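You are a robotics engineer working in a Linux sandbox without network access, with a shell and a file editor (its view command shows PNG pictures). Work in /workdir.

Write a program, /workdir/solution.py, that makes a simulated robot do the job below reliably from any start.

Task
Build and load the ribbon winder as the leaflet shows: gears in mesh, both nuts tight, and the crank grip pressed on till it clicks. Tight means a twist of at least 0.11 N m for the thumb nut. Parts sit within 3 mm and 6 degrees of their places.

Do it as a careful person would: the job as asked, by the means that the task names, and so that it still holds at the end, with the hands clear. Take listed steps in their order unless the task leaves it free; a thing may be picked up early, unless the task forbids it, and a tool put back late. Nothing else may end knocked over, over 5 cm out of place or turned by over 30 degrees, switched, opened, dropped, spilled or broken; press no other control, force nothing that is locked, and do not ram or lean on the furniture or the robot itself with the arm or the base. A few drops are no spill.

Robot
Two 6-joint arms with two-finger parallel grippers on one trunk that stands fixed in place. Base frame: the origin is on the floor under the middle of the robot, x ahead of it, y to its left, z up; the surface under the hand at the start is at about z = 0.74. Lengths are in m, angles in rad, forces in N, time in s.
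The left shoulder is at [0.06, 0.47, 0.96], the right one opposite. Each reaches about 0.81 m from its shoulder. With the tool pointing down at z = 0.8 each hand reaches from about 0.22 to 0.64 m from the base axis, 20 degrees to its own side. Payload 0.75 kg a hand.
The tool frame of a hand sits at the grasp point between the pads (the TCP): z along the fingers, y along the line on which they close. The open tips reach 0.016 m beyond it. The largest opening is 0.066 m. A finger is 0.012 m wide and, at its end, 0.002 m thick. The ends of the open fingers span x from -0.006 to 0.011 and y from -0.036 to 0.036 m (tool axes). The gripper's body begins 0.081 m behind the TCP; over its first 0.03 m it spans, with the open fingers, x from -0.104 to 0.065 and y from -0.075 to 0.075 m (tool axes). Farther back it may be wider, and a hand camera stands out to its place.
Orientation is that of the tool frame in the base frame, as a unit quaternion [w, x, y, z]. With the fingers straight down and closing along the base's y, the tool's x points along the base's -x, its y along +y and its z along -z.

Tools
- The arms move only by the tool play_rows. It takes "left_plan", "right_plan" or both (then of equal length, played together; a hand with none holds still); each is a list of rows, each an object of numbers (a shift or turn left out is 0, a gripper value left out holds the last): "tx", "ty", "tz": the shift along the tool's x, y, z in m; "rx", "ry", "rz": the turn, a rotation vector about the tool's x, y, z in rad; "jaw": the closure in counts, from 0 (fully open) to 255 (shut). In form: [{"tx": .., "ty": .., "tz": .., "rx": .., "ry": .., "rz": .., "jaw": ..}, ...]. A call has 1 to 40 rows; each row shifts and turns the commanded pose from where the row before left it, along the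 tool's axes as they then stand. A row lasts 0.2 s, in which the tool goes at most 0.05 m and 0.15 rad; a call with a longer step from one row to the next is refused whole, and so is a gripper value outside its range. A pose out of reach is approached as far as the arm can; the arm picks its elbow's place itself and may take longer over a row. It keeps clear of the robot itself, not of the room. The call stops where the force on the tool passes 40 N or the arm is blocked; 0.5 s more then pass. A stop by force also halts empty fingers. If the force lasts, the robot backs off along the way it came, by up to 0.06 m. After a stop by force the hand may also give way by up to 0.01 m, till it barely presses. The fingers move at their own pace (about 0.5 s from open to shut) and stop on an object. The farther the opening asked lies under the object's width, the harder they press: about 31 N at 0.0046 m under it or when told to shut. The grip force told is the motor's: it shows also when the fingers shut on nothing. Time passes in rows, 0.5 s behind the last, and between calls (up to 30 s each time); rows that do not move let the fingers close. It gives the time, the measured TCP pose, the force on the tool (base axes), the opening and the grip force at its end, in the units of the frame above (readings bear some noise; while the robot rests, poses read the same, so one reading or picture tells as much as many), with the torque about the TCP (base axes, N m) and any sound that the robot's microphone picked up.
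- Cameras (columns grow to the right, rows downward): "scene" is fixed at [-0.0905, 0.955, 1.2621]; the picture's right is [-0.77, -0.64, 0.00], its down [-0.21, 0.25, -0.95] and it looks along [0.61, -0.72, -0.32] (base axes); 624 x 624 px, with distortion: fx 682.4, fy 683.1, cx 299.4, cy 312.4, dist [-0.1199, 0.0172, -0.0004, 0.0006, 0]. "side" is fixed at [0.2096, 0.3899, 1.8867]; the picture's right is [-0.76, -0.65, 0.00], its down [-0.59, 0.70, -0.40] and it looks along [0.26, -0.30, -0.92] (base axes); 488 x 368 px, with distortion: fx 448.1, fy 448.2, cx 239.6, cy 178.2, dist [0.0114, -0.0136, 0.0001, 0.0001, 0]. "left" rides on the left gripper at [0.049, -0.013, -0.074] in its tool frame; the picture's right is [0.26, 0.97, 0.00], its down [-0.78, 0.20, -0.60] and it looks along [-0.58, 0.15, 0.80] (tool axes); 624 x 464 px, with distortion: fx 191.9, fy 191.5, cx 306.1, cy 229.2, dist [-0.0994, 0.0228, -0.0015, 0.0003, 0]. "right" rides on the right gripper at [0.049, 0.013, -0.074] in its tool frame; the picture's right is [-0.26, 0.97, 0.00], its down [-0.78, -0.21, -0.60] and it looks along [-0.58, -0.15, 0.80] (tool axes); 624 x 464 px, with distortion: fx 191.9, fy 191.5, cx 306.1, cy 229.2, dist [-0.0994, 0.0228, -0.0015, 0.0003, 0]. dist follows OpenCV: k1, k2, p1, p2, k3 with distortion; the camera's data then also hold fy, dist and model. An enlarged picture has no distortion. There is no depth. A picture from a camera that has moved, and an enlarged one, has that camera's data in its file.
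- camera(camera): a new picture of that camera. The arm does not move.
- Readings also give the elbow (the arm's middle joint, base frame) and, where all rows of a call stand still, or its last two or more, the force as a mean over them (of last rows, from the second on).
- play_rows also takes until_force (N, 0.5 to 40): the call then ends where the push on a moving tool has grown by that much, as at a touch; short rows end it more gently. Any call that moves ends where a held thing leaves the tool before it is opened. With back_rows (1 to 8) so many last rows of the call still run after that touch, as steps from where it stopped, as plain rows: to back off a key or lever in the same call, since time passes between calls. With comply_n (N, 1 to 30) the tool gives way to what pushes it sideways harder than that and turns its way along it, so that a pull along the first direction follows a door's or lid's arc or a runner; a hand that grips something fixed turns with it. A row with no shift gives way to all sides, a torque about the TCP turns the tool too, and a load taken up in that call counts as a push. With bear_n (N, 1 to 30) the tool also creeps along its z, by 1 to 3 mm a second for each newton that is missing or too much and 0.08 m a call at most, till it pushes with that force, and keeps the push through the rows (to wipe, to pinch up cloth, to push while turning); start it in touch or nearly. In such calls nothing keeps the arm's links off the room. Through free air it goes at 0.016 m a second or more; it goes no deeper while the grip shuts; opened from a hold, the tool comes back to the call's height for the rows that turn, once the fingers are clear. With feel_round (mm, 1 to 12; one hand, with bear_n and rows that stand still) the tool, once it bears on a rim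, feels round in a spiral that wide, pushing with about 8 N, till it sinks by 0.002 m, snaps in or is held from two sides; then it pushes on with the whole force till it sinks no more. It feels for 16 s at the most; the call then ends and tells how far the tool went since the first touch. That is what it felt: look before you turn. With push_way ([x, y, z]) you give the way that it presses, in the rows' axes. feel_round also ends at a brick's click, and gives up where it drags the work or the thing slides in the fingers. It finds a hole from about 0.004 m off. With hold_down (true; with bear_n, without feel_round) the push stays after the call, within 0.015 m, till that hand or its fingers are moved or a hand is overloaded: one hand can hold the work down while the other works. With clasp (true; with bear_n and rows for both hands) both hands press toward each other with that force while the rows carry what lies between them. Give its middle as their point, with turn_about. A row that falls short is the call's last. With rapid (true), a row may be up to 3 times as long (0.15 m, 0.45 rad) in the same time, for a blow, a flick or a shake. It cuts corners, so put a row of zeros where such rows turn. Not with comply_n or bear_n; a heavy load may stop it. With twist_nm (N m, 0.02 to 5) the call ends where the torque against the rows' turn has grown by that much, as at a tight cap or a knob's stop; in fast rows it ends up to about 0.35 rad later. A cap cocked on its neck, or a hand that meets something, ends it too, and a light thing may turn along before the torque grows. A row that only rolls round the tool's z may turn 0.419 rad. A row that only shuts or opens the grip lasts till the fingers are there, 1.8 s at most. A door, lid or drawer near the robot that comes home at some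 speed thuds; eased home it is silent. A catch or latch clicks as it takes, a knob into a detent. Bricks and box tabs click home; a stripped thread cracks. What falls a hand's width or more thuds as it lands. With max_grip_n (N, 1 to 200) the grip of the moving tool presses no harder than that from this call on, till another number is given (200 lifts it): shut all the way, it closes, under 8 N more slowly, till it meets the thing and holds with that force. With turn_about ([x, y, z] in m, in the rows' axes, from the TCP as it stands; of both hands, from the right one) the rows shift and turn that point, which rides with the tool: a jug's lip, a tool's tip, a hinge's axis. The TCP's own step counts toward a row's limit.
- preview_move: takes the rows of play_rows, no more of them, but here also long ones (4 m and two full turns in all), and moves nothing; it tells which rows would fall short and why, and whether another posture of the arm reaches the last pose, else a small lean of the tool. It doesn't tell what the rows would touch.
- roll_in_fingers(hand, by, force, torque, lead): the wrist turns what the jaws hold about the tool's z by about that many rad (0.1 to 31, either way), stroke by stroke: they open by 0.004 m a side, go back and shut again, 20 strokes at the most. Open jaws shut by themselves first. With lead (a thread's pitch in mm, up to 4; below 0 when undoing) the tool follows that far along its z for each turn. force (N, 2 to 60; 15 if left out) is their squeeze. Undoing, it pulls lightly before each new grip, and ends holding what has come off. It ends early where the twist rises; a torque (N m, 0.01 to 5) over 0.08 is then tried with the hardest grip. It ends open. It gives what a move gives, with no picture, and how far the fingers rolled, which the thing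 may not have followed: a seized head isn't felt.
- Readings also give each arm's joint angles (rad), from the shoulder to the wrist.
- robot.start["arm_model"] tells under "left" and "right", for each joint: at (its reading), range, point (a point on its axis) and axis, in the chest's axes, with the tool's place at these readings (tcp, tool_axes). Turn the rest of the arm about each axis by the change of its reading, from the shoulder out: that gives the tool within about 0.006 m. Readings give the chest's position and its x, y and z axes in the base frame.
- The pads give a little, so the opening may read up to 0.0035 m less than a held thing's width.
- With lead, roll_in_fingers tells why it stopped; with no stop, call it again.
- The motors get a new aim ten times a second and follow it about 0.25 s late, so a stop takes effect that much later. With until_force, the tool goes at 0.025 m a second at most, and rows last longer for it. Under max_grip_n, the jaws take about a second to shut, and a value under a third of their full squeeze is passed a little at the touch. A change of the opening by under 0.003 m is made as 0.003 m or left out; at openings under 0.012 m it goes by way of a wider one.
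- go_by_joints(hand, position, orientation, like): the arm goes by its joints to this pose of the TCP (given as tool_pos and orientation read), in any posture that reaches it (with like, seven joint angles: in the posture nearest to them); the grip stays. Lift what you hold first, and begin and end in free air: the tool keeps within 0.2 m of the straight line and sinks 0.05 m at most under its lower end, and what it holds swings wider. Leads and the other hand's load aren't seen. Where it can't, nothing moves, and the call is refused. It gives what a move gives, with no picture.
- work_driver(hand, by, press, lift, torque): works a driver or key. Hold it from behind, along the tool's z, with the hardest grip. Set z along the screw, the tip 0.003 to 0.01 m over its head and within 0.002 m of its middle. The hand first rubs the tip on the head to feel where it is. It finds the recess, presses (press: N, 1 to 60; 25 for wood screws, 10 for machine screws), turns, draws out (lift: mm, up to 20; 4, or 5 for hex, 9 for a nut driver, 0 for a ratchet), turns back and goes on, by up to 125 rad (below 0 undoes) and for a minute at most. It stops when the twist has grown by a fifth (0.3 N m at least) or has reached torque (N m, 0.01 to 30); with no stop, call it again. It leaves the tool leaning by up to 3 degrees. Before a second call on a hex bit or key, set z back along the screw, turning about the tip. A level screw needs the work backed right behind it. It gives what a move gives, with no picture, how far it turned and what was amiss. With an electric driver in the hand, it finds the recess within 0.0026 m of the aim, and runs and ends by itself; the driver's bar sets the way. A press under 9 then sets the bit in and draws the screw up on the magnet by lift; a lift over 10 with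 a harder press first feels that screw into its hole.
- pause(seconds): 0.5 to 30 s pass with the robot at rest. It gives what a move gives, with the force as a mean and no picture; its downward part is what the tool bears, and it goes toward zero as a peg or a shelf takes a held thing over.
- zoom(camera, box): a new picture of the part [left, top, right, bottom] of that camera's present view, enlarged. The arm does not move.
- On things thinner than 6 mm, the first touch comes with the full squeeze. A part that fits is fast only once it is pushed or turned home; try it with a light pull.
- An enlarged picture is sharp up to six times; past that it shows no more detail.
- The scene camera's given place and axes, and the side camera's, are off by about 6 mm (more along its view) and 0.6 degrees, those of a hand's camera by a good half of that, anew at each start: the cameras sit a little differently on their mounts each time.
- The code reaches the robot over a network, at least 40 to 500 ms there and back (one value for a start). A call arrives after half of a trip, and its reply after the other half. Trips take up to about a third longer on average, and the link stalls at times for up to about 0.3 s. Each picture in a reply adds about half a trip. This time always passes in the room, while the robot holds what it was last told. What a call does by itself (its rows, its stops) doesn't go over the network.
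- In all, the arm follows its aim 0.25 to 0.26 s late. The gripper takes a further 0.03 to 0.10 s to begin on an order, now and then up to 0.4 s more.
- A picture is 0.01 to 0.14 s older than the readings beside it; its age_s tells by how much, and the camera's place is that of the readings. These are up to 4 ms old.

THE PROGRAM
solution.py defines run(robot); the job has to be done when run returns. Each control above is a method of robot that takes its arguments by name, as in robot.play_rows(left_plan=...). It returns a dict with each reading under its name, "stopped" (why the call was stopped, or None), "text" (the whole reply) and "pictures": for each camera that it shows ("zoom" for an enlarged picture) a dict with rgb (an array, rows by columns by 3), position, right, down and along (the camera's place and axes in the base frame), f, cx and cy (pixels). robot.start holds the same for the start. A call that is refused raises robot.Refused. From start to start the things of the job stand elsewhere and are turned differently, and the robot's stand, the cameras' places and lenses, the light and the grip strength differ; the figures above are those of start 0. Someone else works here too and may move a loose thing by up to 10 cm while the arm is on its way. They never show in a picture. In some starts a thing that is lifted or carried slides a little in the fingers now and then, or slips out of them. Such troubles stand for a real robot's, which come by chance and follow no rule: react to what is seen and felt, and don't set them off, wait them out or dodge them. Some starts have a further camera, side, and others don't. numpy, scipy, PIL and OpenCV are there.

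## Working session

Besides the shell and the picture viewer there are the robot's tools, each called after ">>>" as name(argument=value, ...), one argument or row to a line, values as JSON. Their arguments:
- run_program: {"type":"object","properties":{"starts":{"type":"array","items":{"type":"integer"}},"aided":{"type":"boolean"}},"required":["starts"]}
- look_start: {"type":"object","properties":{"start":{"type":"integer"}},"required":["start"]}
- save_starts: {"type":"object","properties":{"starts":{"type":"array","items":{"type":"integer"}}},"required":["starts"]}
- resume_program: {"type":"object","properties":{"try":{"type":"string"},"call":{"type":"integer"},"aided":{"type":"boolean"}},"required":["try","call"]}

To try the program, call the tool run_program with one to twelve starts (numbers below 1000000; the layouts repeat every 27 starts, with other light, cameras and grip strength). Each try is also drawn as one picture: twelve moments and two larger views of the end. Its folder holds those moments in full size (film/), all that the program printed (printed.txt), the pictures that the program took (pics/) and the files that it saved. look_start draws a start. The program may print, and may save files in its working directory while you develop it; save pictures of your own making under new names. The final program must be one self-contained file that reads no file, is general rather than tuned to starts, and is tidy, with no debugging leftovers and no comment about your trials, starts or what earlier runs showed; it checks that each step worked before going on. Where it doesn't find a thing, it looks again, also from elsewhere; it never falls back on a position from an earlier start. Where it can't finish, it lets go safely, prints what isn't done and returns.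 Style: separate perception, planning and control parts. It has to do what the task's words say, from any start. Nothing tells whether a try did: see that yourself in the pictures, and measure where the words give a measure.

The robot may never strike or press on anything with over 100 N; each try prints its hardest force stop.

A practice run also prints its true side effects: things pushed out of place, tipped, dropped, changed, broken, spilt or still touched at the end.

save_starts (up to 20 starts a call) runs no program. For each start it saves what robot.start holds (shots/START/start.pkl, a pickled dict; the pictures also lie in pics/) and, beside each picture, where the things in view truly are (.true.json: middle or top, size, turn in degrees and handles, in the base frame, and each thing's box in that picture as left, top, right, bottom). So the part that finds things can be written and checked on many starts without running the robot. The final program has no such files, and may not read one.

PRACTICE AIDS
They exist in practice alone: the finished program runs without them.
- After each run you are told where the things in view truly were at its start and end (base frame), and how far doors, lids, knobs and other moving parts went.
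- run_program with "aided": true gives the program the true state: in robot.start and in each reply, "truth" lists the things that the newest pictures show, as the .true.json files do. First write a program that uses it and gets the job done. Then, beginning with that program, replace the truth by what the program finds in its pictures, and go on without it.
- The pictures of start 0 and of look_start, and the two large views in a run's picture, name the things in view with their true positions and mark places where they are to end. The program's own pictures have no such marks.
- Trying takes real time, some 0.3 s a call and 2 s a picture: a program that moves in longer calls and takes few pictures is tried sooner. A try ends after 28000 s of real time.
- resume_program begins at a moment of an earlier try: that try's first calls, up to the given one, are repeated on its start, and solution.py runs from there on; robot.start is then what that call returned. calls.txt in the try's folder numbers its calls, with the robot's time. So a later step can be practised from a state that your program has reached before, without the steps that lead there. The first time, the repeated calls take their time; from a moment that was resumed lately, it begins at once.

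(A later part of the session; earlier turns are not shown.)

View /tmp/a.png

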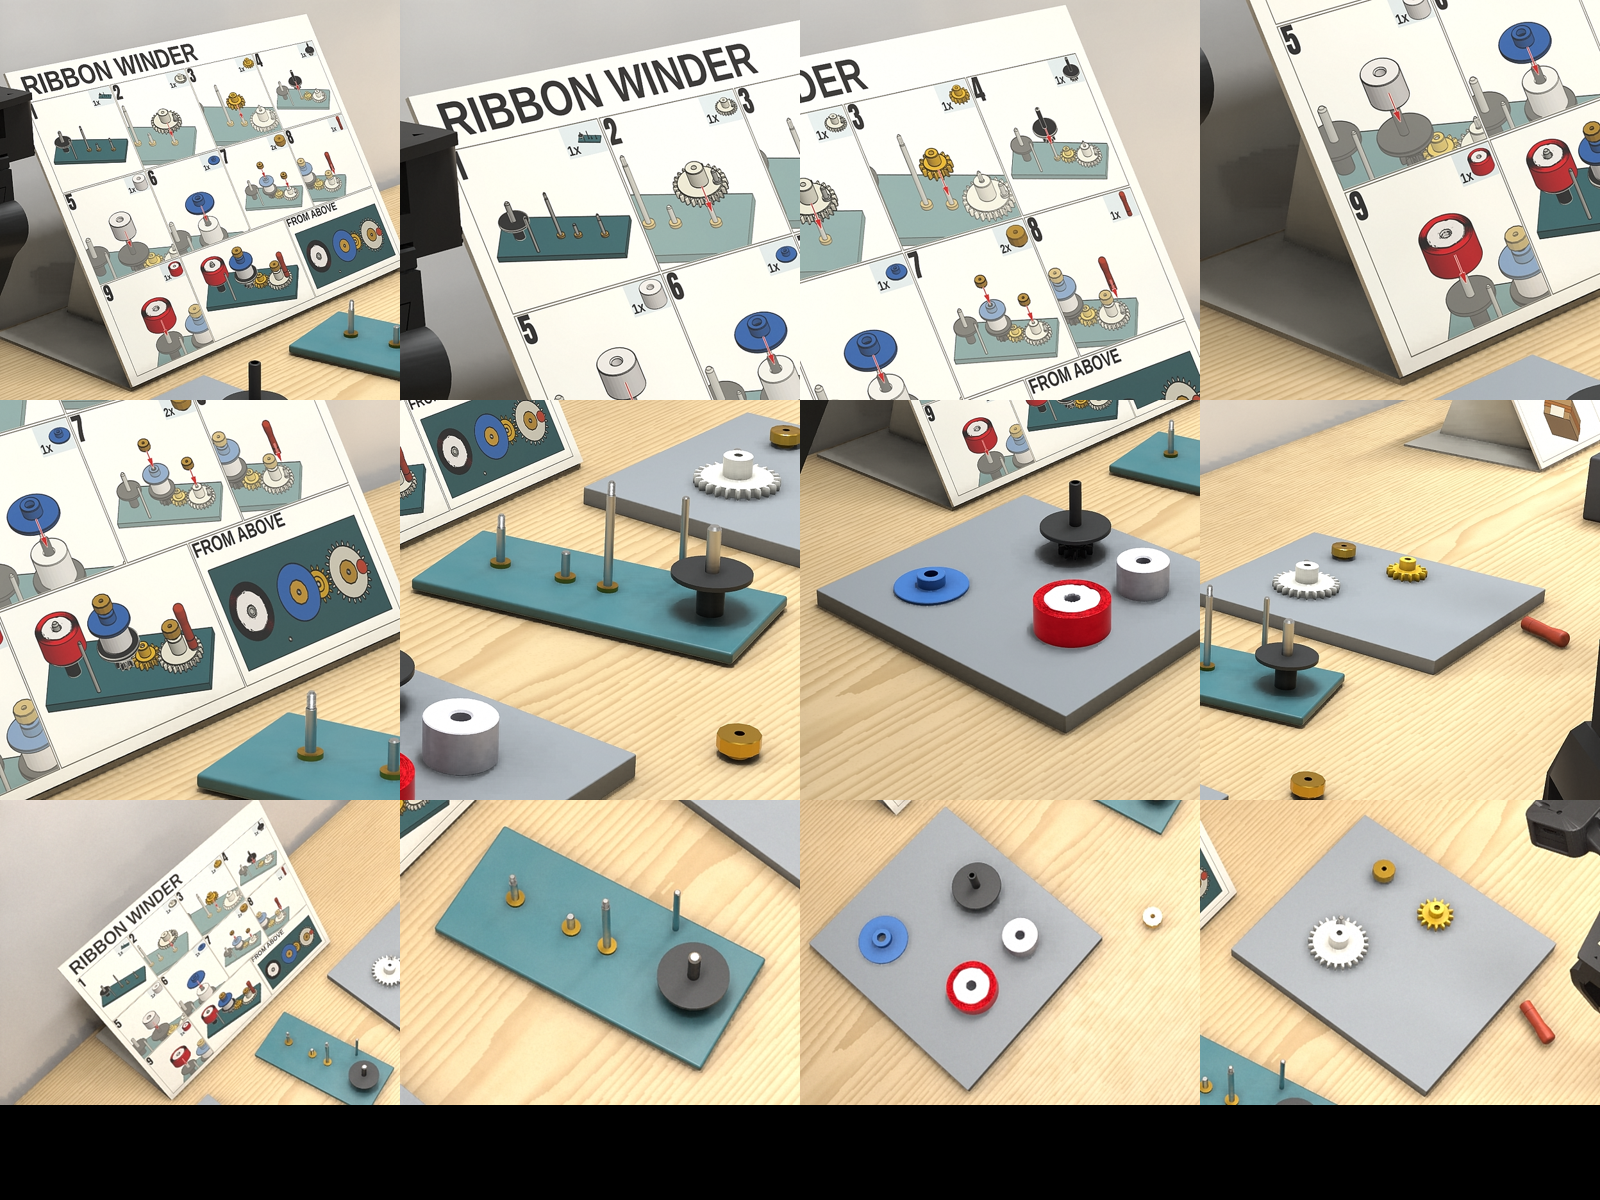

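```bash
cd /workdir; cat src/25_scene.py src/30_view.py src/35_calib.py
```

```text
# ======================================================================================
# Model of the scene
# ======================================================================================

MAP_AREA = ((0.0, 0.92), (-0.8, 0.8))
SEARCH_AREA = ((0.17, 0.86), (-0.62, 0.58))
NEAR_EDGE = 0.19
MAP_STEP = 1.5 * MM
MAP_CORNER = np.array(MAP_AREA)[:, 0]


def ground_grid(height, step, area):
    xs, ys = (np.arange(low, high, step) for low, high in area)
    return np.dstack([*np.meshgrid(xs, ys, indexing="ij"), np.full((len(xs), len(ys)), height)])


def disc(radius, step):
    return cv2.getStructuringElement(cv2.MORPH_ELLIPSE, (2 * round(radius / step) + 1,) * 2)


class Relief:
    """The height of what stands on the table, at each place."""

    def __init__(self, table):
        self.heights = np.full(np.int32(np.ptp(MAP_AREA, axis=1) / MAP_STEP), table, np.float32)

    def cells(self, points):
        cells = np.clip(np.rint((points[..., :2] - MAP_CORNER) / MAP_STEP), 0, np.array(self.heights.shape) - 1)
        return cells[..., 0].astype(int), cells[..., 1].astype(int)

    def add_slab(self, pose, size):
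        corners = apply(pose, np.array(rectangle(*size)[:4]) * MM)
        cv2.fillConvexPoly(self.heights, np.int32(self.cells(corners))[::-1].T.copy(), float(corners[:, 2].mean()))

    def add_points(self, points):
        np.maximum.at(self.heights, self.cells(points), points[:, 2])

    def under(self, points):
        return self.heights[self.cells(points)]

    def resting(self, shape, pose):
        """The pose, let down or lifted till the shape rests on the relief."""
        points = apply(pose, shape.skin)
        return raised(pose, np.percentile(self.under(points) - points[:, 2], 99))


class Scene:
    """What is known of the things on the table."""

    def __init__(self, boards, base):
        self.boards, self.base = boards, base
        self.table = boards[0][2, 3]
        self.parts = make_kit()

    def holds(self, points, beyond=0.135):
        """Which points lie in the kit's part of the table, at most so far beyond the boards' middles."""
        xs, ys = np.array([board[:2, 3] for board in self.boards]).T
        return ((points[..., 0] > NEAR_EDGE + 0.02) & (points[..., 0] < xs.max() + beyond)
                & (points[..., 1] > ys.min() - 0.27) & (points[..., 1] < ys.max() + 0.25))

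    def bodies(self, without=()):
        """Shape and pose of the base and of each part whose place is known."""
        return [(BASE, self.base)] + [(part.shape, part.pose) for part in self.parts
                                      if part.pose is not None and part not in without]

    def ground(self):
        relief = Relief(self.table)
        relief.add_slab(self.base, PLATE_SIZE)
        for board in self.boards:
            relief.add_slab(board, BOARD_SIZE)
        return relief

    def relief(self, without=()):
        relief = self.ground()
        for shape, pose in self.bodies(without):
            relief.add_points(apply(pose, shape.skin))
        return relief

    def seat(self, part):
        """The pose that the part is to have on the base."""
        x, _, height = np.array(part.post) * MM
        place = np.array([x, 0, height])
        if part.shape is GRIP:
            place += rz(yaw_of(inv(self.base) @ self.parts[0].pose)) @ (PIN_X * MM, 0, 0)
        return self.base @ shift(*place)

    def height(self, part):
        """How high the part is over its seat."""
        return (inv(self.seat(part)) @ part.pose)[2, 3]

    def is_seated(self, part):
        return part.mounted and self.height(part) < 2.5 * MM

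    def tow_post(self):
        """The foot, in the base's frame, of a tall post that is still bare."""
        taken = any(part.mounted and part.shape is SPINDLE for part in self.parts)
        return np.array([SUPPLY_X if taken else SPINDLE_X, 0, 0]) * MM

    def move_base(self, pose):
        for part in self.parts:
            if part.mounted:
                part.pose = pose @ inv(self.base) @ part.pose
        self.base = pose

# ======================================================================================
# Perception: pictures and edges
# ======================================================================================

class View:
    """A picture from a hand's camera, with the readings of the moment."""

    def __init__(self, picture, model, reply):
        self.model, self.reply = model, reply
        self.gap = reply[model.side + "_finger_gap"]
        self.image = cv2.GaussianBlur(picture["rgb"].astype(np.float32), (0, 0), 0.6)
        self.size = np.array(self.image.shape[1::-1])
        self.focal = np.array([picture["f"], picture.get("fy", picture["f"])])
        self.centre = np.array([picture["cx"], picture["cy"]]) - 0.5
        self.distortion = np.array(picture.get("dist", np.zeros(5)), float)
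        self.finger_depth = None
        self.update()

    def update(self):
        """Takes over the arm's present calibration."""
        self.tool = self.model.true_pose(self.reply)
        self.pose = self.tool @ self.model.mount
        self.eye = self.pose[:3, 3]

    def project(self, points):
        local = (points - self.eye) @ self.pose[:3, :3]
        flat = local[..., :2] / np.maximum(local[..., 2:], np.maximum(1e-4, norm(local)[..., None] / 3))
        x, y = flat[..., 0], flat[..., 1]
        k1, k2, p1, p2, k3 = self.distortion
        r2 = x * x + y * y
        gain = 1 + r2 * (k1 + r2 * (k2 + r2 * k3))
        return np.stack([x * gain + 2 * p1 * x * y + p2 * (r2 + 2 * x * x),
                         y * gain + 2 * p2 * x * y + p1 * (r2 + 2 * y * y)], -1) * self.focal + self.centre

    def rays(self, pixels):
        """Unit rays through the pixels, in the camera's axes."""
        flat = ((pixels - self.centre) / self.focal).reshape(-1, 1, 2)
        flat = cv2.undistortPointsIter(flat, np.eye(3), self.distortion, None, None, (3, 12, 1e-5))[:, 0]
        return unit(np.c_[flat, np.ones(len(flat))]).reshape(*pixels.shape[:-1], 3)

    def sample(self, pixels, image=None, mode=cv2.INTER_LINEAR):
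        image = self.image if image is None else image
        grid = pixels.reshape(len(pixels), -1, 2).astype(np.float32)
        values = cv2.remap(image, grid, None, mode, borderMode=cv2.BORDER_REPLICATE)
        return values.reshape(pixels.shape[:-1] + image.shape[2:])

    def clear(self, pixels, distance):
        """Which pixels lie in the picture with no finger nearer than the distance."""
        if self.finger_depth is None:
            mount = self.model.mount
            grid = np.dstack(np.meshgrid(*(np.arange(0.0, size + 2, 3) for size in self.size)))
            rays = self.rays(grid) @ mount[:3, :3].T
            depth = np.min([hull.entry(mount[:3, 3], rays, 0.5 * MM) for hull in finger_hulls(self.gap)], 0)
            depth[rays[..., 2] < -0.05] = 0
            self.finger_depth = cv2.erode(np.minimum(depth, 9).astype(np.float32), np.ones((3, 3)))
        inside = np.all((pixels > 2) & (pixels < self.size - 3), -1)
        return inside & (self.sample(pixels / 3, self.finger_depth, cv2.INTER_NEAREST) > distance)

    def sees(self, points):
        return self.clear(self.project(points), norm(points - self.eye))

    def tints(self):
        """Per pixel: the logarithms of green over red and of blue over red, and the brightness."""
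        logs = np.log(self.image + 4)
        return np.dstack([logs[..., 1:] - logs[..., :1] - self.model.tint, self.image.max(2)]).astype(np.float32)

    def paint(self, colour):
        """A picture of how much each pixel has of a colour."""
        green, blue, bright = self.tints().transpose(2, 0, 1)
        return {"red": lambda: ramp(green, -0.5, -0.8),
                "yellow": lambda: ramp(green - blue, 0.45, 0.9) * ramp(green, -0.6, -0.45),
                "blue": lambda: ramp(blue - green, 0.2, 0.4) * ramp(blue, 0.4, 0.7),
                "wood": lambda: ramp(blue, -0.15, -0.25),
                "white": lambda: 2 * np.log(self.image[..., 2] + 20),
                "black": lambda: -np.log(bright + 10)}[colour]()

    def uncovered(self, bodies):
        """A picture that is zero where the bodies show, and one elsewhere."""
        mask = np.ones(self.image.shape[:2], np.float32)
        for shape, pose in bodies:
            for radius, bottom, top, x, y in shape.solids:
                rims = np.vstack([circle(16) * (radius + 1.5 * MM) + [x, y, z] for z in (bottom, top + MM)])
                if (apply(inv(self.pose) @ pose, rims)[:, 2] > 0).all():
                    cv2.fillConvexPoly(mask, cv2.convexHull(np.int32(self.project(apply(pose, rims)))), 0)
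        return mask

    def gradients(self):
        soft = cv2.GaussianBlur(np.sqrt(self.image), (0, 0), np.clip(self.focal[0] / 400, 0.6, 2.5))
        return [cv2.Sobel(soft, cv2.CV_32F, *order, scale=np.clip(self.focal[0] / 400, 1, 2.5))
                for order in ((1, 0), (0, 1))]


@dataclass
class Matches:
    """Edge points of a model against the edges found beside them in one picture."""
    rows: np.ndarray       # pixels that each point moves across its edge, per twist of the model
    misses: np.ndarray     # pixels from each point to the edge found
    weights: np.ndarray    # zero where no edge was found
    pixels: np.ndarray

    def normal_equations(self, tolerance):
        weights = self.weights / (1 + (self.misses / tolerance) ** 2) / tolerance ** 2
        return self.rows.T @ (self.rows * weights[:, None]), self.rows.T @ (weights * self.misses)

    def support(self, tolerance):
        """How many of the points lie on an edge."""
        return np.sum(self.weights * np.exp(-0.5 * (self.misses / tolerance) ** 2))


def shown_edges(view, shape, pose, others=(), behind_fingers=True):
    """The model's edge points that the view shows: places, pixels and edge normals in the picture."""
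    points, tangents = shape.edges(apply(inv(pose), view.eye))
    points, tangents = apply(pose, points), tangents @ pose[:3, :3].T
    pixels = view.project(points)
    along = view.project(points + 0.1 * MM * tangents) - pixels
    keep = np.ones(len(points), bool)
    if behind_fingers and len(points):
        keep = view.clear(pixels, norm(points - view.eye) + 3 * MM)
    for other, place in others:
        keep &= ~other.hides(apply(inv(place), points), apply(inv(place), view.eye), 0.7 * MM)
    return points[keep], pixels[keep], unit(along[keep] @ [[0, 1], [-1, 0]])


def match_edges(view, shape, pose, reach, others=(), region=None, behind_fingers=True):
    """Looks across each shown edge point, so many pixels either way, for the best edge.

    With a region (a picture of values from 0 to 1) only its border counts.
    """
    points, pixels, normals = shown_edges(view, shape, pose, others, behind_fingers)
    if not len(points):
        return Matches(np.zeros((0, 6)), np.zeros(0), np.zeros(0), pixels)
    step = 0.5 if reach < 8 else 1.0
    offsets = np.arange(-reach - 2, reach + 2.01, step)
    line = pixels[:, None] + normals[:, None] * offsets[:, None]
    colours = view.sample(line)
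    strength = norm(ndimage.gaussian_filter1d(colours, 0.6 / step, 1, order=1, mode="nearest")) / step
    contrast = strength / (2 * np.sqrt(colours.mean(2) + 8))
    merit = np.sqrt(contrast) * np.exp(-0.5 * (offsets / (0.7 * reach)) ** 2)
    merit[:, 1:-1] *= (strength[:, 1:-1] >= strength[:, :-2]) & (strength[:, 1:-1] >= strength[:, 2:])
    merit[:, abs(offsets) > reach] = 0
    if behind_fingers:
        merit *= view.clear(line, norm(points - view.eye)[:, None] + 3 * MM)
    if region is not None:
        drop = view.sample(line - 2 * normals[:, None], region) - view.sample(line + 2 * normals[:, None], region)
        merit *= drop ** 2 * (drop > 0.3)
    index, best = np.arange(len(points)), np.clip(merit.argmax(1), 1, len(offsets) - 2)
    before, peak, after = (strength[index, best + side] for side in (-1, 0, 1))
    misses = offsets[best] + step * np.clip((after - before) / (2 * (2 * peak - before - after) + 1e-6), -1, 1)
    weights = (merit[index, best] > 0) * np.clip((contrast[index, best] - 0.1) / 0.4, 0, 1)
    moved = view.project(points[:, None] + 0.1 * MM * np.eye(3)) - pixels[:, None]
    slopes = np.einsum("nij,nj->ni", moved, normals) / (0.1 * MM)
    return Matches(np.c_[np.cross(points - pose[:3, 3], slopes), slopes], misses, weights, pixels)


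# ======================================================================================
# Perception: calibration of the arms on the fingers, the two boards and the base plate
# ======================================================================================

TABLE_GUESS = 0.74
WORK_AREA = ((0.2, 0.76), (-0.58, 0.52))
WOOD_TINT = np.array([-0.15, -0.41])
ERROR_SPREAD = np.r_[np.array([1, 1, 1, 3, 3, 5]) * DEG, [0.35 * DEG] * 3, np.array([4, 3, 6]) * MM]
READING_SPREAD = np.r_[[0.05 * DEG] * 3, [0.25 * MM] * 3]


def balance_white(model, views):
    """Finds the camera's colour cast from the wood, which fills most of the work area."""
    grid = ground_grid(TABLE_GUESS, 0.01, ((0.24, 0.42), (-0.5, 0.5)))
    model.tint = np.zeros(2)
    wood = np.vstack([view.sample(view.project(grid), view.tints())[view.sees(grid)] for view in views])
    unclipped = wood[:, 2] <= max(245, np.percentile(wood[:, 2], 20))
    model.tint = np.median(wood[unclipped, :2], 0) - WOOD_TINT


def surface_regions(view):
    """Pictures of how much each pixel looks like the grey boards and like the teal plate."""
    green, blue, bright = view.tints().transpose(2, 0, 1)
    teal = ramp(green, 0.15, 0.3) * ramp(blue - green, 0.3, 0.2)
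    return {BOARD: ramp(blue, -0.26, -0.14) * ramp(green, 0.25, 0.12) * ramp(bright, 55, 80), PLATE: teal}


def finger_outline(gap):
    paths = []
    for sign in (1, -1):
        tip, near, far = (finger_ridges(back, gap, sign) / MM for back in (0, 0.022, 0.03))
        trim = np.array([0.6, 0, 0])
        paths += [path[::sign] for path in ([near[2], tip[2]], [tip[1] - trim, tip[0] + trim], [tip[0], far[0]])]
    return Shape(paths=paths, step=1.0)


def mount_rows(view, point):
    """The twist about the point that the camera gets from each error of its mount."""
    axes = view.tool[:3, :3]
    return np.block([[axes, np.zeros((3, 3))], [np.cross(axes.T, point - view.eye).T, axes]])


def finger_equations(view, reach):
    """Normal equations for the camera's mount, from the outline of the open fingers."""
    bright = view.image.max(2)
    _, labels = cv2.connectedComponents((bright > 0.6 * np.median(bright[:40])).astype(np.uint8), connectivity=4)
    fingers = (labels != 1 + np.bincount(labels[:40].ravel())[1:].argmax()).astype(np.float32)
    matches = match_edges(view, finger_outline(view.gap), view.tool, reach, region=fingers, behind_fingers=False)
    matrix, vector = matches.normal_equations(max(0.4, reach / 4))
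    rows = -mount_rows(view, view.tool[:3, 3])
    return rows.T @ matrix @ rows, rows.T @ vector, matches.support(1.0) / len(matches.misses)


def calibrate_mount(view):
    """Fits the camera's mount to a picture of the open fingers; True if it fits."""
    prior = np.diag(ERROR_SPREAD[6:] ** -2)
    for reach in (60, 50, 40, 25, 15, 8, 5, 3, 3, 3):
        matrix, vector, share = finger_equations(view, reach)
        view.model.errors[6:] += np.linalg.solve(matrix + prior, vector - prior @ view.model.errors[6:])
        view.update()
    return share > 0.7


def guess_slab(views, regions, shape, size, yaws, side=0):
    """The rough pose of a board or of the plate, from where the views show its colour."""
    step = 0.005
    grid = ground_grid(TABLE_GUESS + size[2] * MM, step, WORK_AREA)
    votes, total = np.zeros((2,) + grid.shape[:2])
    for view, region in zip(views, regions):
        weight = view.sees(grid) / norm(grid - view.eye) ** 3
        votes += weight * view.sample(view.project(grid), region[shape])
        total += weight
    evidence = ((2 * votes - total) / (total + 1e-6)).astype(np.float32)
    offsets = ground_grid(0, step, ((-0.2, 0.2 + step / 2),) * 2)
    best = []
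    for yaw in yaws:
        inside = np.all(abs(offsets @ rz(yaw))[..., :2] < np.array(size[:2]) * MM / 2, -1)
        score = cv2.filter2D(evidence, -1, inside.astype(np.float32), borderType=cv2.BORDER_CONSTANT) / inside.sum()
        score[grid[..., 1] * side < 0] = -1
        best.append((score.max(), yaw, *grid.reshape(-1, 3)[score.argmax(), :2]))
    _, yaw, x, y = max(best)
    return frame(rz(yaw), (x, y, TABLE_GUESS))


def loosened(matrix, vector, spread):
    """Normal equations of a twist that is itself uncertain by the spread."""
    gain = np.linalg.inv(np.eye(6) + matrix * spread ** 2)
    return gain @ matrix, gain @ vector


def calibrate_arms(models, finger_views, views):
    """Fits both arms' errors and the poses of the boards and the plate to the survey.

    Gives these poses (gear board, spool board, plate), each with its origin on the table.
    """
    regions = [surface_regions(view) for view in views]
    shapes = (BOARD, BOARD, PLATE)
    poses = [guess_slab(views, regions, BOARD, BOARD_SIZE, np.arange(-24, 25, 4) * DEG, side) for side in (-1, 1)]
    poses.append(guess_slab(views, regions, PLATE, PLATE_SIZE, np.arange(0, 180, 6) * DEG))
    first = {model: 12 * index for index, model in enumerate(models)}
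    spread = np.r_[ERROR_SPREAD, ERROR_SPREAD, [0.5, 0.1, 0.1] * 3, 0.01]
    for reach in (30, 30, 25, 20, 15, 10, 7, 5, 3, 3, 2, 2):
        matrix = np.diag(spread ** -2.0)
        vector = -matrix @ np.r_[models[0].errors, models[1].errors, np.zeros(9), poses[0][2, 3] - TABLE_GUESS]
        for view in finger_views:
            part = slice(first[view.model] + 6, first[view.model] + 12)
            own_matrix, own_vector, _ = finger_equations(view, 3)
            matrix[part, part] += own_matrix
            vector[part] += own_vector
        found = dict.fromkeys(models, 0)
        for (view, region), (index, pose) in itertools.product(zip(views, regions), enumerate(poses)):
            matches = match_edges(view, shapes[index], pose, reach, region=region[shapes[index]])
            found[view.model] += matches.support(0.7)
            model, origin = view.model, pose[:3, 3]
            rows = np.zeros((6, 34))
            rows[:, first[model]:first[model] + 12] = -np.c_[
                model.screws(model.read_joints(view.reply) + model.offsets, origin), mount_rows(view, origin)]
            rows[[2, 3, 4, 5], [24 + 3 * index, 25 + 3 * index, 26 + 3 * index, 33]] = 1
            own_matrix, own_vector = loosened(*matches.normal_equations(max(0.4, reach / 4)), READING_SPREAD)
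            matrix += rows.T @ own_matrix @ rows
            vector += rows.T @ own_vector
        change = np.linalg.solve(matrix, vector)
        for model in models:
            model.errors += change[first[model]:first[model] + 12]
        poses = [twisted(pose, np.r_[0, 0, change[24 + 3 * index:27 + 3 * index], change[33]])
                 for index, pose in enumerate(poses)]
        for view in finger_views + views:
            view.update()
    if min(found.values()) < 200:
        raise Trouble("the arms could not be calibrated on the boards")
    return poses
```

```bash
cd /workdir; cat src/50_plan.py
```

```text
# ======================================================================================
# Planning
# ======================================================================================

MARGINS = (0.012, 0.006, 0.003, 0.0015)
OPENING = 0.016
RELEASE = 0.008
UPRIGHT_REACH = 0.565
TRUNK_FRONT = 0.165
SPARE_PINCHES = {NUT: [(24.5, 8.5), (24.5, 11)], GRIP: [(12.4, 23), (13, 10)], SMALL_GEAR: [(38, 4)],
                 SPINDLE: [(57, 23.5)], FLANGE: [(57, 1.5)]}
SPINS = [frame(rz(angle)) for angle in np.arange(-180, 180, 12) * DEG]


def hand_pose(point, yaw, tilt=0.0):
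    """The tool with its fingertips about the point, tilted outward along the heading."""
    axes = rz(yaw) @ ry(np.pi - tilt)
    return frame(axes, np.asarray(point) - axes @ PINCH)


def between(start, end, share):
    return twisted(start, twist_between(start, end) * share)


@functools.cache
def gripper_skin(millimetres):
    """Points all over the gripper at that opening, in the tool frame."""
    fingers = [hull.skin(step) for hull, step in zip(finger_hulls(millimetres * MM), (1.5 * MM, 4 * MM) * 2)]
    return np.vstack(fingers + [hull.skin(5 * MM) for hull in BODY_HULLS]).astype(np.float32)


class Room:
    """Tells how near a pose brings the gripper, coming from above, to what a relief holds."""

    def __init__(self, relief, margins=MARGINS):
        self.relief, self.top = relief, relief.heights.max()
        self.grown = {margin: cv2.dilate(relief.heights, disc(margin, MAP_STEP)) for margin in margins}

    def clearance(self, pose, gap, load=np.zeros((0, 3)), headroom=1.2 * MM):
        points = apply(pose, np.vstack([gripper_skin(round(min(gap, FULL_GAP) / MM)), load]))
        points = points[points[:, 2] < self.top + headroom]
        cells = self.relief.cells(points)
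        return next((margin for margin, heights in self.grown.items()
                     if (points[:, 2] > heights[cells] + headroom).all()), 0)


def strain(model, pose, lift=0.07):
    """How awkward the arm's posture is at the pose and above it; infinite where it can't get there."""
    if apply(pose, BODY_HULLS[0].corners)[:, 0].min() < TRUNK_FRONT:
        return np.inf
    worst = 0
    for height in (0, lift):
        q = model.inverse(raised(pose, height))
        if q is None or (abs(q - model.offsets - USED_RANGE.mean(1)) > np.ptp(USED_RANGE, axis=1) / 2).any():
            return np.inf
        worst = max(worst, 8 * max(0, 0.95 - q[2]) ** 2 + 0.15 * q[5] ** 2 + 0.5 * q[3] ** 2 + 4 * max(0, 0.5 - q[4])
                    + 20 * max(0, q[1] - 1.12))
    return worst


def pose_cost(model, room, pose, gap, own=None):
    """The cost of having the open gripper at the pose: posture, tilt and nearness to things."""
    tilt = np.arccos(np.clip(-pose[2, 2], -1, 1))
    if tilt > 56 * DEG or abs(pose[2, 1]) > 0.5:
        return np.inf
    cost = strain(model, pose) + tilt ** 2 + 8 * pose[2, 1] ** 2
    if cost == np.inf or own and not (own.clearance(pose, gap) and own.clearance(pose, gap - OPENING + RELEASE)):
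        return np.inf
    clearance = room.clearance(pose, gap)
    return cost + 0.005 / clearance if clearance else np.inf


@dataclass
class Take:
    """How one arm takes a part."""
    cost: float
    model: ArmModel
    pose: np.ndarray       # the tool's
    swung: np.ndarray      # the part's, once the fingers are shut
    grasp: np.ndarray      # the tool's in the part's frame, but for a turn about the part's axis
    width: float
    opening: float


@dataclass
class Move:
    """How a part is taken, and the pose in which it is put down."""
    cost: float
    take: Take
    goal: np.ndarray
    staging: bool = False

    @property
    def put(self):
        return self.goal @ self.take.grasp


def grasps(part, staging):
    """Ways to pinch a part, each as the tool's pose in the part's frame, the width pinched and a cost."""
    if part.shape is NUT and not staging:
        return [(hand_pose((-PINCH[0], 0, (part.pinch[1] - 1.5) * MM), 0), part.pinch[0] * MM, 0)]
    tilts = [0, 10, 20, 30, 40, 45, 50] if lean_of(part.pose) < 10 * DEG else range(-180, 180, 5)
    ways = []
    for cost, (width, height) in enumerate([part.pinch] + SPARE_PINCHES.get(part.shape, []) * staging):
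        for tilt in tilts:
            depth = 4 if cost else 1.5
            if part.shape is GRIP:
                depth = np.interp(abs(abs(tilt) - 90), (0, 20, 50), (4.8, 3.7, 2.4))
            ways.append((hand_pose(height * MM * UP, 0, tilt * DEG) @ shift(0, 0, depth * MM), width * MM, cost))
    if part.shape is GRIP and staging:
        across = frame(rot((np.pi / 2, 0, 0)), part.middle)
        ways += [(across @ hand_pose(-3 * MM * UP, yaw), 2 * part.middle[2], 1) for yaw in (0, np.pi)]
    return ways


def plan_takes(scene, models, part, staging, skew=0, slack=0):
    """The ways to take a part, cheapest first.

    With a skew, the closing fingers swing it round by that angle. They may come to rest the slack too high.
    """
    sunk = slack + np.clip((scene.ground().resting(part.shape, part.pose) - part.pose)[2, 3], 0, 3 * MM)
    pose, alone = raised(part.pose, sunk), Relief(0)
    alone.add_points(apply(pose, part.shape.skin))
    room, own = Room(scene.relief([part])), Room(alone, MARGINS[-1:])
    takes = []
    for grasp, width, extra in grasps(part, staging):
        opening = (width + 0.01 * abs(np.sin(skew))) / np.cos(skew) + OPENING
        tips = [pose @ spin @ grasp @ shift(*PINCH) for spin in SPINS]
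        tools = [frame(rz(skew) @ tip[:3, :3], tip[:3, 3]) @ shift(*-PINCH) for tip in tips]
        for model in models if opening < FULL_GAP or not skew else ():
            costs = [pose_cost(model, room, tool, opening, own) for tool in tools]
            if min(costs) < np.inf:
                tool, spin = raised(tools[np.argmin(costs)], -sunk), SPINS[np.argmin(costs)]
                takes.append(Take(min(costs) + extra, model, tool, tool @ inv(spin @ grasp), grasp, width, opening))
    return sorted(takes, key=lambda take: take.cost)


def cheapest_put(model, room, grasp, gap, goals):
    """The cost and the part's pose for the best of the goals, each a pose with a cost of its own."""
    poses = [(goal @ spin, extra) for goal, extra in goals for spin in SPINS]
    return min(((extra + pose_cost(model, room, pose @ grasp, gap), pose) for pose, extra in poses),
               key=lambda put: put[0], default=(np.inf, None))


def plan_move(room, takes, goals):
    """The cheapest way to bring a part to one of the goals by one of the takes, or None."""
    best = Move(np.inf, None, None)
    for take in takes:
        if take.cost + min((extra for _, extra in goals), default=np.inf) < best.cost:
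            cost, goal = cheapest_put(take.model, room, take.grasp, take.width + OPENING, goals)
            best = min(best, Move(take.cost + cost, take, goal), key=lambda move: move.cost)
    return best if best.take else None


def plan_put(scene, model, part, held, width, tiers):
    """The tool's pose and the part's for bringing a held part to a goal of the first list that has one in reach."""
    room = Room(scene.relief([part]))
    for goals in tiers:
        cost, goal = cheapest_put(model, room, inv(held), width + OPENING, goals)
        if cost < np.inf:
            return goal @ inv(held), goal
    raise Trouble(f"the {part.name} cannot be put down as it is held")


def aligned(tool, held, goal):
    """The tool's pose, changed as little as can be, that puts the held part's origin and axis at the goal's."""
    axes = tool[:3, :3] @ held[:3, :3]
    return frame(turn_onto(axes[:, 2], goal[:3, 2]) @ axes, goal[:3, 3]) @ inv(held)


def plan_look(scene, models, point):
    """An arm and a pose of its tool from which its camera sees the point well, or as well as it can."""
    room = Room(scene.relief())
    options = [(model, hand_pose(point + height * UP, bearing(point - model.shoulder), tilt * DEG) @ shift(0, 0, -back))
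               for model in models for height in (0.03, 0.06) for tilt in (0, 15, 30, 45)
               for back in (0.01, 0.05, 0.12, 0.2)]
    costs = [pose_cost(model, room, pose, FULL_GAP) + 20 * norm(pose[:3, 3] - point) for model, pose in options]
    if min(costs) == np.inf:
        raise Trouble("a thing lies out of reach")
    model, pose = options[np.argmin(costs)]
    return model.side, pose


def staging_spots(scene, models, part, keep_out):
    """A few free, flat places, each with a cost for how unhandy it is for the right arm."""
    ground, patch = scene.ground(), disc(0.045, MAP_STEP)
    rough = cv2.dilate(scene.relief([part]).heights, patch) - cv2.erode(ground.heights, patch)
    spots = ground_grid(0, 0.015, ((0.3, 0.6), (-0.5, 0.45))).reshape(-1, 3)
    spots[:, 2] = ground.under(spots)
    spots = spots[(rough[ground.cells(spots)] < MM) & scene.holds(spots) & ~plate_covers(scene.base, spots, 0.05)]
    spots = spots[~keep_out(spots, 0.05)]
    away = norm((spots - models[0].shoulder)[:, :2])
    costs = 8 * abs(away - 0.47) + 30 * np.maximum(away - 0.53, 0) + 2 * norm((spots - scene.base[:3, 3])[:, :2])
    chosen = []
    for index in np.argsort(costs):
        if all(norm(spots[index] - other) > 0.1 for other, _ in chosen):
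            chosen.append((spots[index], costs[index]))
    return chosen


def staging_tiers(scene, models, part, keep_out):
    """Lists of goals on free places, the most wanted first.

    They have the part upright, then leaning so that it falls upright, then on its side, then further over.
    A goal on its side also costs what it then takes to pick the part up for standing it up.
    """
    spots, ground, room = staging_spots(scene, models, part, keep_out), scene.ground(), Room(scene.relief([part]))

    def leaning(lean, some):
        return [(raised(ground.resting(part.shape, frame(turn, spot) @ shift(*-part.middle)), MM * (lean > 0)), cost)
                for turn in attitudes([lean], 30) for spot, cost in some]

    def next_cost(goal):
        width, height = np.array(part.pinch) * MM
        tools = [goal @ hand_pose(height * UP, spin, tilt * DEG) for spin in (0, np.pi) for tilt in (-40, 50)]
        return min(pose_cost(model, room, tool, width + OPENING) for model in models for tool in tools)

    yield leaning(0, spots[:3])
    yield leaning(0, spots[3:])
    for lean in range(20, part.rights_from + 1, 15):
        yield leaning(lean, spots[:2])
    if part.shape in (GRIP, NUT):
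        for some in (spots[:2], spots[2:6]):
            yield [(goal, cost + next_cost(goal)) for goal, cost in leaning(89, some)]
    for lean in range(105, 181, 15):
        yield leaning(lean, spots[:2])


def plan_staging(scene, models, part, keep_out):
    """A move that leaves the part handier than it is, or None."""
    room = Room(scene.relief([part]))
    skews = [(0,), (20, -20), (40, -40), (55, -55)] if part.shape is GRIP else [(0,)]
    for slack, some in itertools.product((0, 2.5 * MM), skews):
        takes = [take for skew in some for take in plan_takes(scene, models, part, True, skew * DEG, slack)]
        for goals in staging_tiers(scene, models, part, keep_out) if takes else ():
            move = plan_move(room, takes, goals)
            if move:
                move.staging = True
                return move
    return None


def plan_fetch(scene, models, part):
    """The move that brings the part to its seat or, failing that, to a handier place; None if there is neither.

    The grip is stood up first, so that the hand can press it straight down.
    """
    lying = part.shape is GRIP and lean_of(part.pose) > 20 * DEG
    takes = [] if lying else plan_takes(scene, models, part, False)
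    return (plan_move(Room(scene.relief([part])), takes, [(scene.seat(part), 0)])
            or plan_staging(scene, models, part, nowhere))


def nowhere(points, margin):
    return np.zeros(len(points), bool)


def plate_covers(pose, points, margin):
    local = apply(inv(pose), points)[..., :2]
    return norm(np.maximum(abs(local) - np.array(PLATE_SIZE[:2]) * MM / 2, 0)) < margin


def base_in_reach(models, base, slack=0.0):
    """Whether the right hand reaches both studs from straight above, and the left its posts at a slant."""
    posts = apply(base, np.array([[x, 0, 0] for x in (CRANK_X, SPINDLE_X, SUPPLY_X)]) * MM)
    right, left = (norm((posts - model.shoulder)[:, :2]) for model in models)
    return right[:2].max() < UPRIGHT_REACH - 0.01 + slack and left[1:].max() < 0.68 + slack


def plan_drag(scene, models):
    """Poses of the base along the way to where the hands reach its posts, clear of the boards."""
    rims = np.vstack([apply(board, BOARD.points) for board in scene.boards])
    corners = np.array(rectangle(*PLATE_SIZE)) * MM
    start, ways = scene.base, []
    for x, y in ground_grid(0, 0.01, ((0.27, 0.46), (-0.16, 0.08))).reshape(-1, 3)[:, :2]:
        end = frame(start[:3, :3], (x, y, start[2, 3]))
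        if base_in_reach(models, end) and apply(end, corners)[:, 0].min() > NEAR_EDGE + 0.02:
            for bend in (0, 0.5, 1):
                knee = frame(start[:3, :3], start[:3, 3] + (bend * (x - start[0, 3]), 0, 0))
                way = [between(a, b, share) for a, b in ((start, knee), (knee, end)) for share in (0.25, 0.5, 0.75, 1)]
                tight = sum(plate_covers(pose, rims, margin).any() / margin
                            for pose in way[1:] if pose[0, 3] < start[0, 3] - 0.01 for margin in (0.002, 0.012, 0.03))
                ways.append((norm(end[:3, 3] - start[:3, 3]) + 0.01 * bend + 0.0003 * tight, way))
    if not ways:
        raise Trouble("there is no place for the base within reach")
    return min(ways, key=lambda way: way[0])[1]


def plan_towing_grasp(scene, models):
    """The arm and the tool's pose for pulling the base by a bare post, as low as can be."""
    room = Room(scene.relief())
    shaft = apply(scene.base, scene.tow_post())
    options = []
    for model, height, turn, tilt in itertools.product(models, (36, 44, 52, 62), range(-30, 31, 10), range(0, 51, 5)):
        heading = bearing(shaft - model.shoulder) + turn * DEG
        pose = hand_pose(shaft + height * MM * UP, heading, tilt * DEG) @ shift(0, 0, 8 * MM)
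        options.append((pose_cost(model, room, pose, 0.024) + height / 15 + (turn / 30) ** 2, model.side, pose))
    cost, side, pose = min(options, key=lambda option: option[0])
    if cost == np.inf:
        raise Trouble("the base is out of reach")
    return side, pose


def towing_pose(model, grasp, start, place):
    """The tool's pose, from its grasp of a post at the start, when the post has come to a new place."""
    turn = bearing(place - model.shoulder) - bearing(start - model.shoulder)
    return shift(*(place - start)[:2], 0) @ swivelled(grasp, start, turn)


def eased(count):
    """Shares of a way for so many rows at full speed, with a gentle start and end."""
    steps = np.r_[0.4, np.ones(max(0, count - 1)), 0.5, 0.2] if count > 1 else np.array([0.7, 0.3])
    return np.cumsum(steps) / steps.sum()


def joints_for(model, pose):
    q = model.inverse(pose)
    if q is None:
        raise Trouble(f"the {model.side} arm cannot reach that far")
    return q


def joints_toward(model, pose):
    """Joint angles for the pose or, where the arm would be all but stretched, for one nearer the shoulder."""
    wrist = pose[:3, 3] - HAND * pose[:3, 2] - model.shoulder
    excess = norm(wrist[:2]) - np.sqrt(0.6035 ** 2 - wrist[2] ** 2)
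    return joints_for(model, shift(*(-max(0, excess) * unit(wrist[:2])), 0) @ pose)


def straight_path(model, start, end, step):
    """Joint angles, row by row, that take the tool straight from one pose to another."""
    whole = twist_between(start, end)
    count = int(max(norm(whole[3:]) / step, norm(whole[:3]) / (5 * step))) + 1
    return [joints_toward(model, between(start, end, share)) for share in eased(count)]


def swing_path(model, start, end):
    """Joint angles, row by row, that turn evenly while the fingertips change their height evenly."""
    first, last = joints_toward(model, start), joints_toward(model, end)
    heights = apply(start, PINCH)[2], apply(end, PINCH)[2]
    rough = [model.forward(q) for q in np.linspace(first, last, 9)]
    lengths = sum(norm(twist_between(a, b).reshape(2, 3)) for a, b in itertools.pairwise(rough))
    path = []
    for share in eased(int(max(lengths / [0.12, 0.035])) + 1):
        q = first + (last - first) * share
        passed = model.forward(q)
        level = joints_toward(model, raised(passed, np.interp(share, (0, 1), heights) - apply(passed, PINCH)[2]))
        path.append(q if abs(level - q).max() > 0.5 else level)
    return path


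def plan_travel(model, room, start, end, gap, load=np.zeros((0, 3))):
    """A path up from one pose, across as low as is safe, and down to another."""
    tips = apply(start, PINCH)[2], apply(end, PINCH)[2]
    for level in min(tips) + np.arange(0, 0.2, 0.015):
        up, over = (raised(pose, max(0, level - tip)) for pose, tip in zip((start, end), tips))
        across = swing_path(model, up, over)
        poses = [model.forward(q) for a, b in itertools.pairwise(across) for q in (a, (a + b) / 2)]
        if all(room.clearance(pose, gap, load, 0.012) == MARGINS[0] for pose in poses):
            return ((straight_path(model, start, up, 0.015) if level > tips[0] else []) + across
                    + (straight_path(model, over, end, 0.015) if level > tips[1] else []))
    raise Trouble("there is no free way for the arm")
```

```bash
cd /workdir; cat src/60_control.py
```

```text
# ======================================================================================
# Control
# ======================================================================================

ROW_SHIFT, ROW_TURN = 0.048, 0.145
LEAD_LIMIT = np.array([0.2, 0.2, 0.2, 0.07, 0.07, 0.04])
JOINT_STIFFNESS = np.array([140, 250, 220, 200, 400, 200])
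JOINT_DRAG = np.array([0.003, 0.02, 0.005, 0.004, 0.005, 0.005])


class Link:
    """The robot, with its newest readings."""

    def __init__(self, robot):
        self.robot, self.reply = robot, robot.start
        self.heard = ""

    def call(self, name, **arguments):
        try:
            reply = getattr(self.robot, name)(**arguments)
        except self.robot.Refused as refusal:
            raise Trouble(f"{name} was refused: {refusal}") from None
        if "time_s" in reply:
            self.reply = reply
            self.heard += str(reply.get("heard", ""))
        return reply


class Arm:
    """Moves one arm to true poses.

    Each joint trails its command by a sag and, against its motion, by a drag. Both are added to the
    command, and both are learnt from where the joint comes to rest.
    """

    def __init__(self, link, side):
        self.link, self.side = link, side
        self.model = ArmModel(side, link.reply)
        self.lens = link.reply["pictures"][side]
        self.command, self.synced = self.model.read_pose(link.reply), False
        self.lag = np.c_[np.zeros(6), JOINT_DRAG]
        self.doubt = np.array([np.diag([drag, 0.3 * drag]) ** 2 for drag in JOINT_DRAG])

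    @property
    def pose(self):
        return self.model.true_pose(self.link.reply)

    @property
    def joints(self):
        return self.model.inverse(self.model.read_pose(self.link.reply)) + self.model.offsets

    @property
    def gap(self):
        return self.link.reply[self.side + "_finger_gap"]

    @property
    def force(self):
        return np.array(self.link.reply[self.side + "_wrist_force"])

    @property
    def twist(self):
        """The torque against a roll in the tightening sense."""
        return -np.array(self.link.reply[self.side + "_ft_torque"]) @ self.pose[:3, 2]

    def send(self, rows, **options):
        """Plays the rows; gives the reason if they were stopped."""
        for first in range(0, len(rows), 40):
            reply = self.link.call("play_rows", **{self.side + "_plan": rows[first:first + 40]}, **options)
            stopped = reply["stopped"] or ("the pose was out of reach" if "out of reach" in reply["text"] else None)
            if stopped:
                self.resync()
                return stopped
        return None

    def play(self, commands):
        """Sends commanded poses as rows; gives the reason if they were stopped."""
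        rows = []
        for target in commands:
            start, whole = self.command, twist_between(self.command, target)
            count = int(max(norm(whole[:3]) / ROW_TURN, norm(whole[3:]) / ROW_SHIFT)) + 1
            for share in np.arange(1, count + 1) / count:
                pose = between(start, target, share)
                step = inv(self.command) @ pose
                values = np.r_[step[:3, 3], rotvec(step[:3, :3])].tolist()
                rows.append(dict(zip(("tx", "ty", "tz", "rx", "ry", "rz"), values)))
                self.command = pose
        return self.send(rows)

    def resync(self):
        """Takes up the command anew after the robot has changed it by itself.

        Till the first time, the sag also stands for the unknown command that the arm began with.
        """
        self.lag[:, 0] *= self.synced
        self.command, self.synced = self.model.read_pose(self.link.reply), True
        self.doubt[:, 0, 0] += JOINT_DRAG ** 2

    def at_rest(self, q):
        """The command that holds the joints at these true angles."""
        return q - self.model.offsets + self.lag[:, 0]

    def follow(self, path, free=True):
        """Follows true joint angles. In free air the arm learns from where it ends."""
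        start = self.joints
        steps = np.diff(np.vstack([start, *path]), axis=0)
        way, commands = np.zeros(6), []
        for q, step in zip(path, steps):
            way = np.where(abs(step) > 5e-5, np.sign(step), way)
            commands.append(self.at_rest(q) + self.lag[:, 1] * way)
        commands += [commands[-1], commands[-1] - self.lag[:, 1] * way]
        stopped = self.play([self.model.forward(q) for q in commands])
        if stopped:
            raise Trouble(f"the {self.side} arm stopped: {stopped}")
        if free:
            self.learn(start, path[-1], way)

    def learn(self, start, aim, way):
        """Updates each joint's sag and drag from how far it missed its aim."""
        travel = norm(aim[:3] - start[:3]) + 0.3 * norm(aim[3:] - start[3:])
        for joint, (miss, moved) in enumerate(zip(aim - self.joints, self.joints - start)):
            drag, doubt = JOINT_DRAG[joint], self.doubt[joint]
            doubt += np.diag([0.05 + travel, 0.02 + 0.2 * travel]) ** 2 * drag ** 2 / 4
            if abs(moved) > 0.001 or abs(miss) > 0.001:
                row = np.array([1, way[joint]])
                gain = doubt @ row / (row @ doubt @ row + 0.002 ** 2)
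                self.lag[joint] += gain * miss
                self.lag[joint, 1] = np.clip(self.lag[joint, 1], 0.3 * drag, 2 * drag)
                doubt -= np.outer(gain, row @ doubt)

    def line(self, pose, step=0.015, free=True):
        """Goes straight to the pose, so far in each row."""
        self.follow(straight_path(self.model, self.pose, pose, step), free)

    def swing(self, pose):
        self.follow(swing_path(self.model, self.pose, pose))

    def settle(self, pose, point=PINCH, within=0.7 * MM, tries=4):
        """Corrects till the point of the tool stands where the pose has it, most closely sideways."""
        for _ in range(tries):
            miss = apply(pose, point) - apply(self.pose, point)
            if norm(miss * [1, 1, 0.3]) < within:
                return
            self.line(pose, 0.005)

    def lower(self, pose, give):
        """Goes down to the pose, aiming up to so much deeper where it lags; gives how far above it it ends."""
        extra = 0
        while True:
            self.line(raised(pose, -extra), 0.004, free=False)
            left = (apply(self.pose, PINCH) - apply(pose, PINCH))[2]
            if left < 0.8 * MM or extra >= give:
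                return left
            extra = min(give, extra + max(left, 2 * MM))

    def haul(self, way):
        """Pulls what the fingers hold along the poses, aiming further ahead the more the tool lags."""
        legs = itertools.pairwise([self.pose, *way])
        poses = [between(start, end, share) for start, end in legs for share in np.linspace(0, 1, 20)]
        places, lead = np.array([pose[:2, 3] for pose in poses]), np.zeros(6)
        lengths = np.r_[0, np.cumsum(norm(np.diff(places, axis=0)))]
        for _ in range(40):
            done = lengths[norm(places - self.pose[:2, 3]).argmin()]
            if done > lengths[-1] - 0.005:
                break
            aim = poses[np.searchsorted(lengths, min(done + 0.02, lengths[-1]))]
            command = twisted(self.model.forward(self.at_rest(joints_toward(self.model, aim))), lead)
            stopped = self.play([between(self.command, command, share) for share in (0.25, 0.5, 0.75, 1)])
            lead = np.clip(lead + 0.5 * twist_between(self.pose, aim), -LEAD_LIMIT, LEAD_LIMIT)
            if stopped or self.gap < 2 * MM:
                break
        self.line(self.pose, free=False)

    def feel(self):
        """Bears lightly on a rim and feels round for the hole."""
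        if not self.send([{}] * 2, bear_n=1.5, feel_round=5, push_way=(-UP @ self.pose[:3, :3]).tolist()):
            self.resync()

    def wiggle(self, pose, point, turn):
        """Aims at the pose while circling round it and turning to and fro about an upright line through the point."""
        q = joints_toward(self.model, pose)
        aim = self.model.forward(self.at_rest(q) + self.lag[:, 1] * np.sign(q - self.joints))
        self.play([shift(*3.5 * MM * way) @ swivelled(aim, point, turn * way[1]) for way in circle(12)] + [aim])
        self.line(pose, free=False)

    def bear(self, pose, force, sway=0.0):
        """Pushes straight down from the pose with about that force, spirals out by the sway and back, and stays."""
        q = joints_toward(self.model, pose)
        effort = -force * self.model.screws(q, apply(pose, PINCH))[5]
        level = self.at_rest(q)
        bearing_down = level + effort / JOINT_STIFFNESS + self.lag[:, 1] * np.tanh(effort) * (0, 1, 0, 0, 0, 0)
        rise = [self.model.forward(level + (bearing_down - level) * share) for share in (0.4, 0.7, 1)]
        spiral = np.tile(circle(8), (3, 1)) * sway * np.sin(np.linspace(0.3, np.pi, 24))[:, None]
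        stopped = self.play(rise + [shift(*way) @ rise[-1] for way in spiral if sway])
        note("press", force, twist_between(pose, self.pose), self.force, self.link.heard)
        if stopped:
            raise Trouble(f"the {self.side} arm stopped: {stopped}")

    def roll(self, angle, step=0.41, **options):
        """Rolls the tool about its own axis; gives the reason if it was stopped."""
        count = int(abs(angle) / step) + 1
        self.command = self.command @ frame(rz(angle))
        return self.send([{"rz": float(angle / count)}] * count, **options)

    def jaws(self, gap, squeeze=FULL_SQUEEZE):
        """Opens the fingers to the gap; at zero they shut on what is between them."""
        self.send([{"jaw": round(255 * (1 - float(np.clip(gap / FULL_GAP, 0, 1))))}], max_grip_n=squeeze)

    def look(self):
        return View(self.link.call("camera", camera=self.side)["pictures"][self.side], self.model, self.link.reply)

    def zoom(self, box):
        reply = self.link.call("zoom", camera=self.side, box=[int(side) for side in box])
        return View(reply["pictures"]["zoom"], self.model, self.link.reply)

    def zoom_on(self, points):
        """An enlarged picture that takes in all the points."""
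        whole = View(self.lens, self.model, self.link.reply)
        pixels = np.clip(whole.project(points), 0, whole.size)
        half = np.clip(np.ptp(pixels, axis=0) / whole.size, 1 / 6, 1).max() * whole.size / 2
        middle = np.clip((pixels.min(0) + pixels.max(0)) / 2, half, whole.size - half)
        return self.zoom(np.r_[middle - half, middle + half])
```

```bash
cd /workdir; grep -n "note(\|pickle\|truth\|open(" solution.py; python -m py_compile solution.py && cp solution.py /tmp/final_b.py && cp -r src /tmp/src_047 && md5sum solution.py
```

```text
3c7933760f788ba7019b05558fff49e2  solution.py
```

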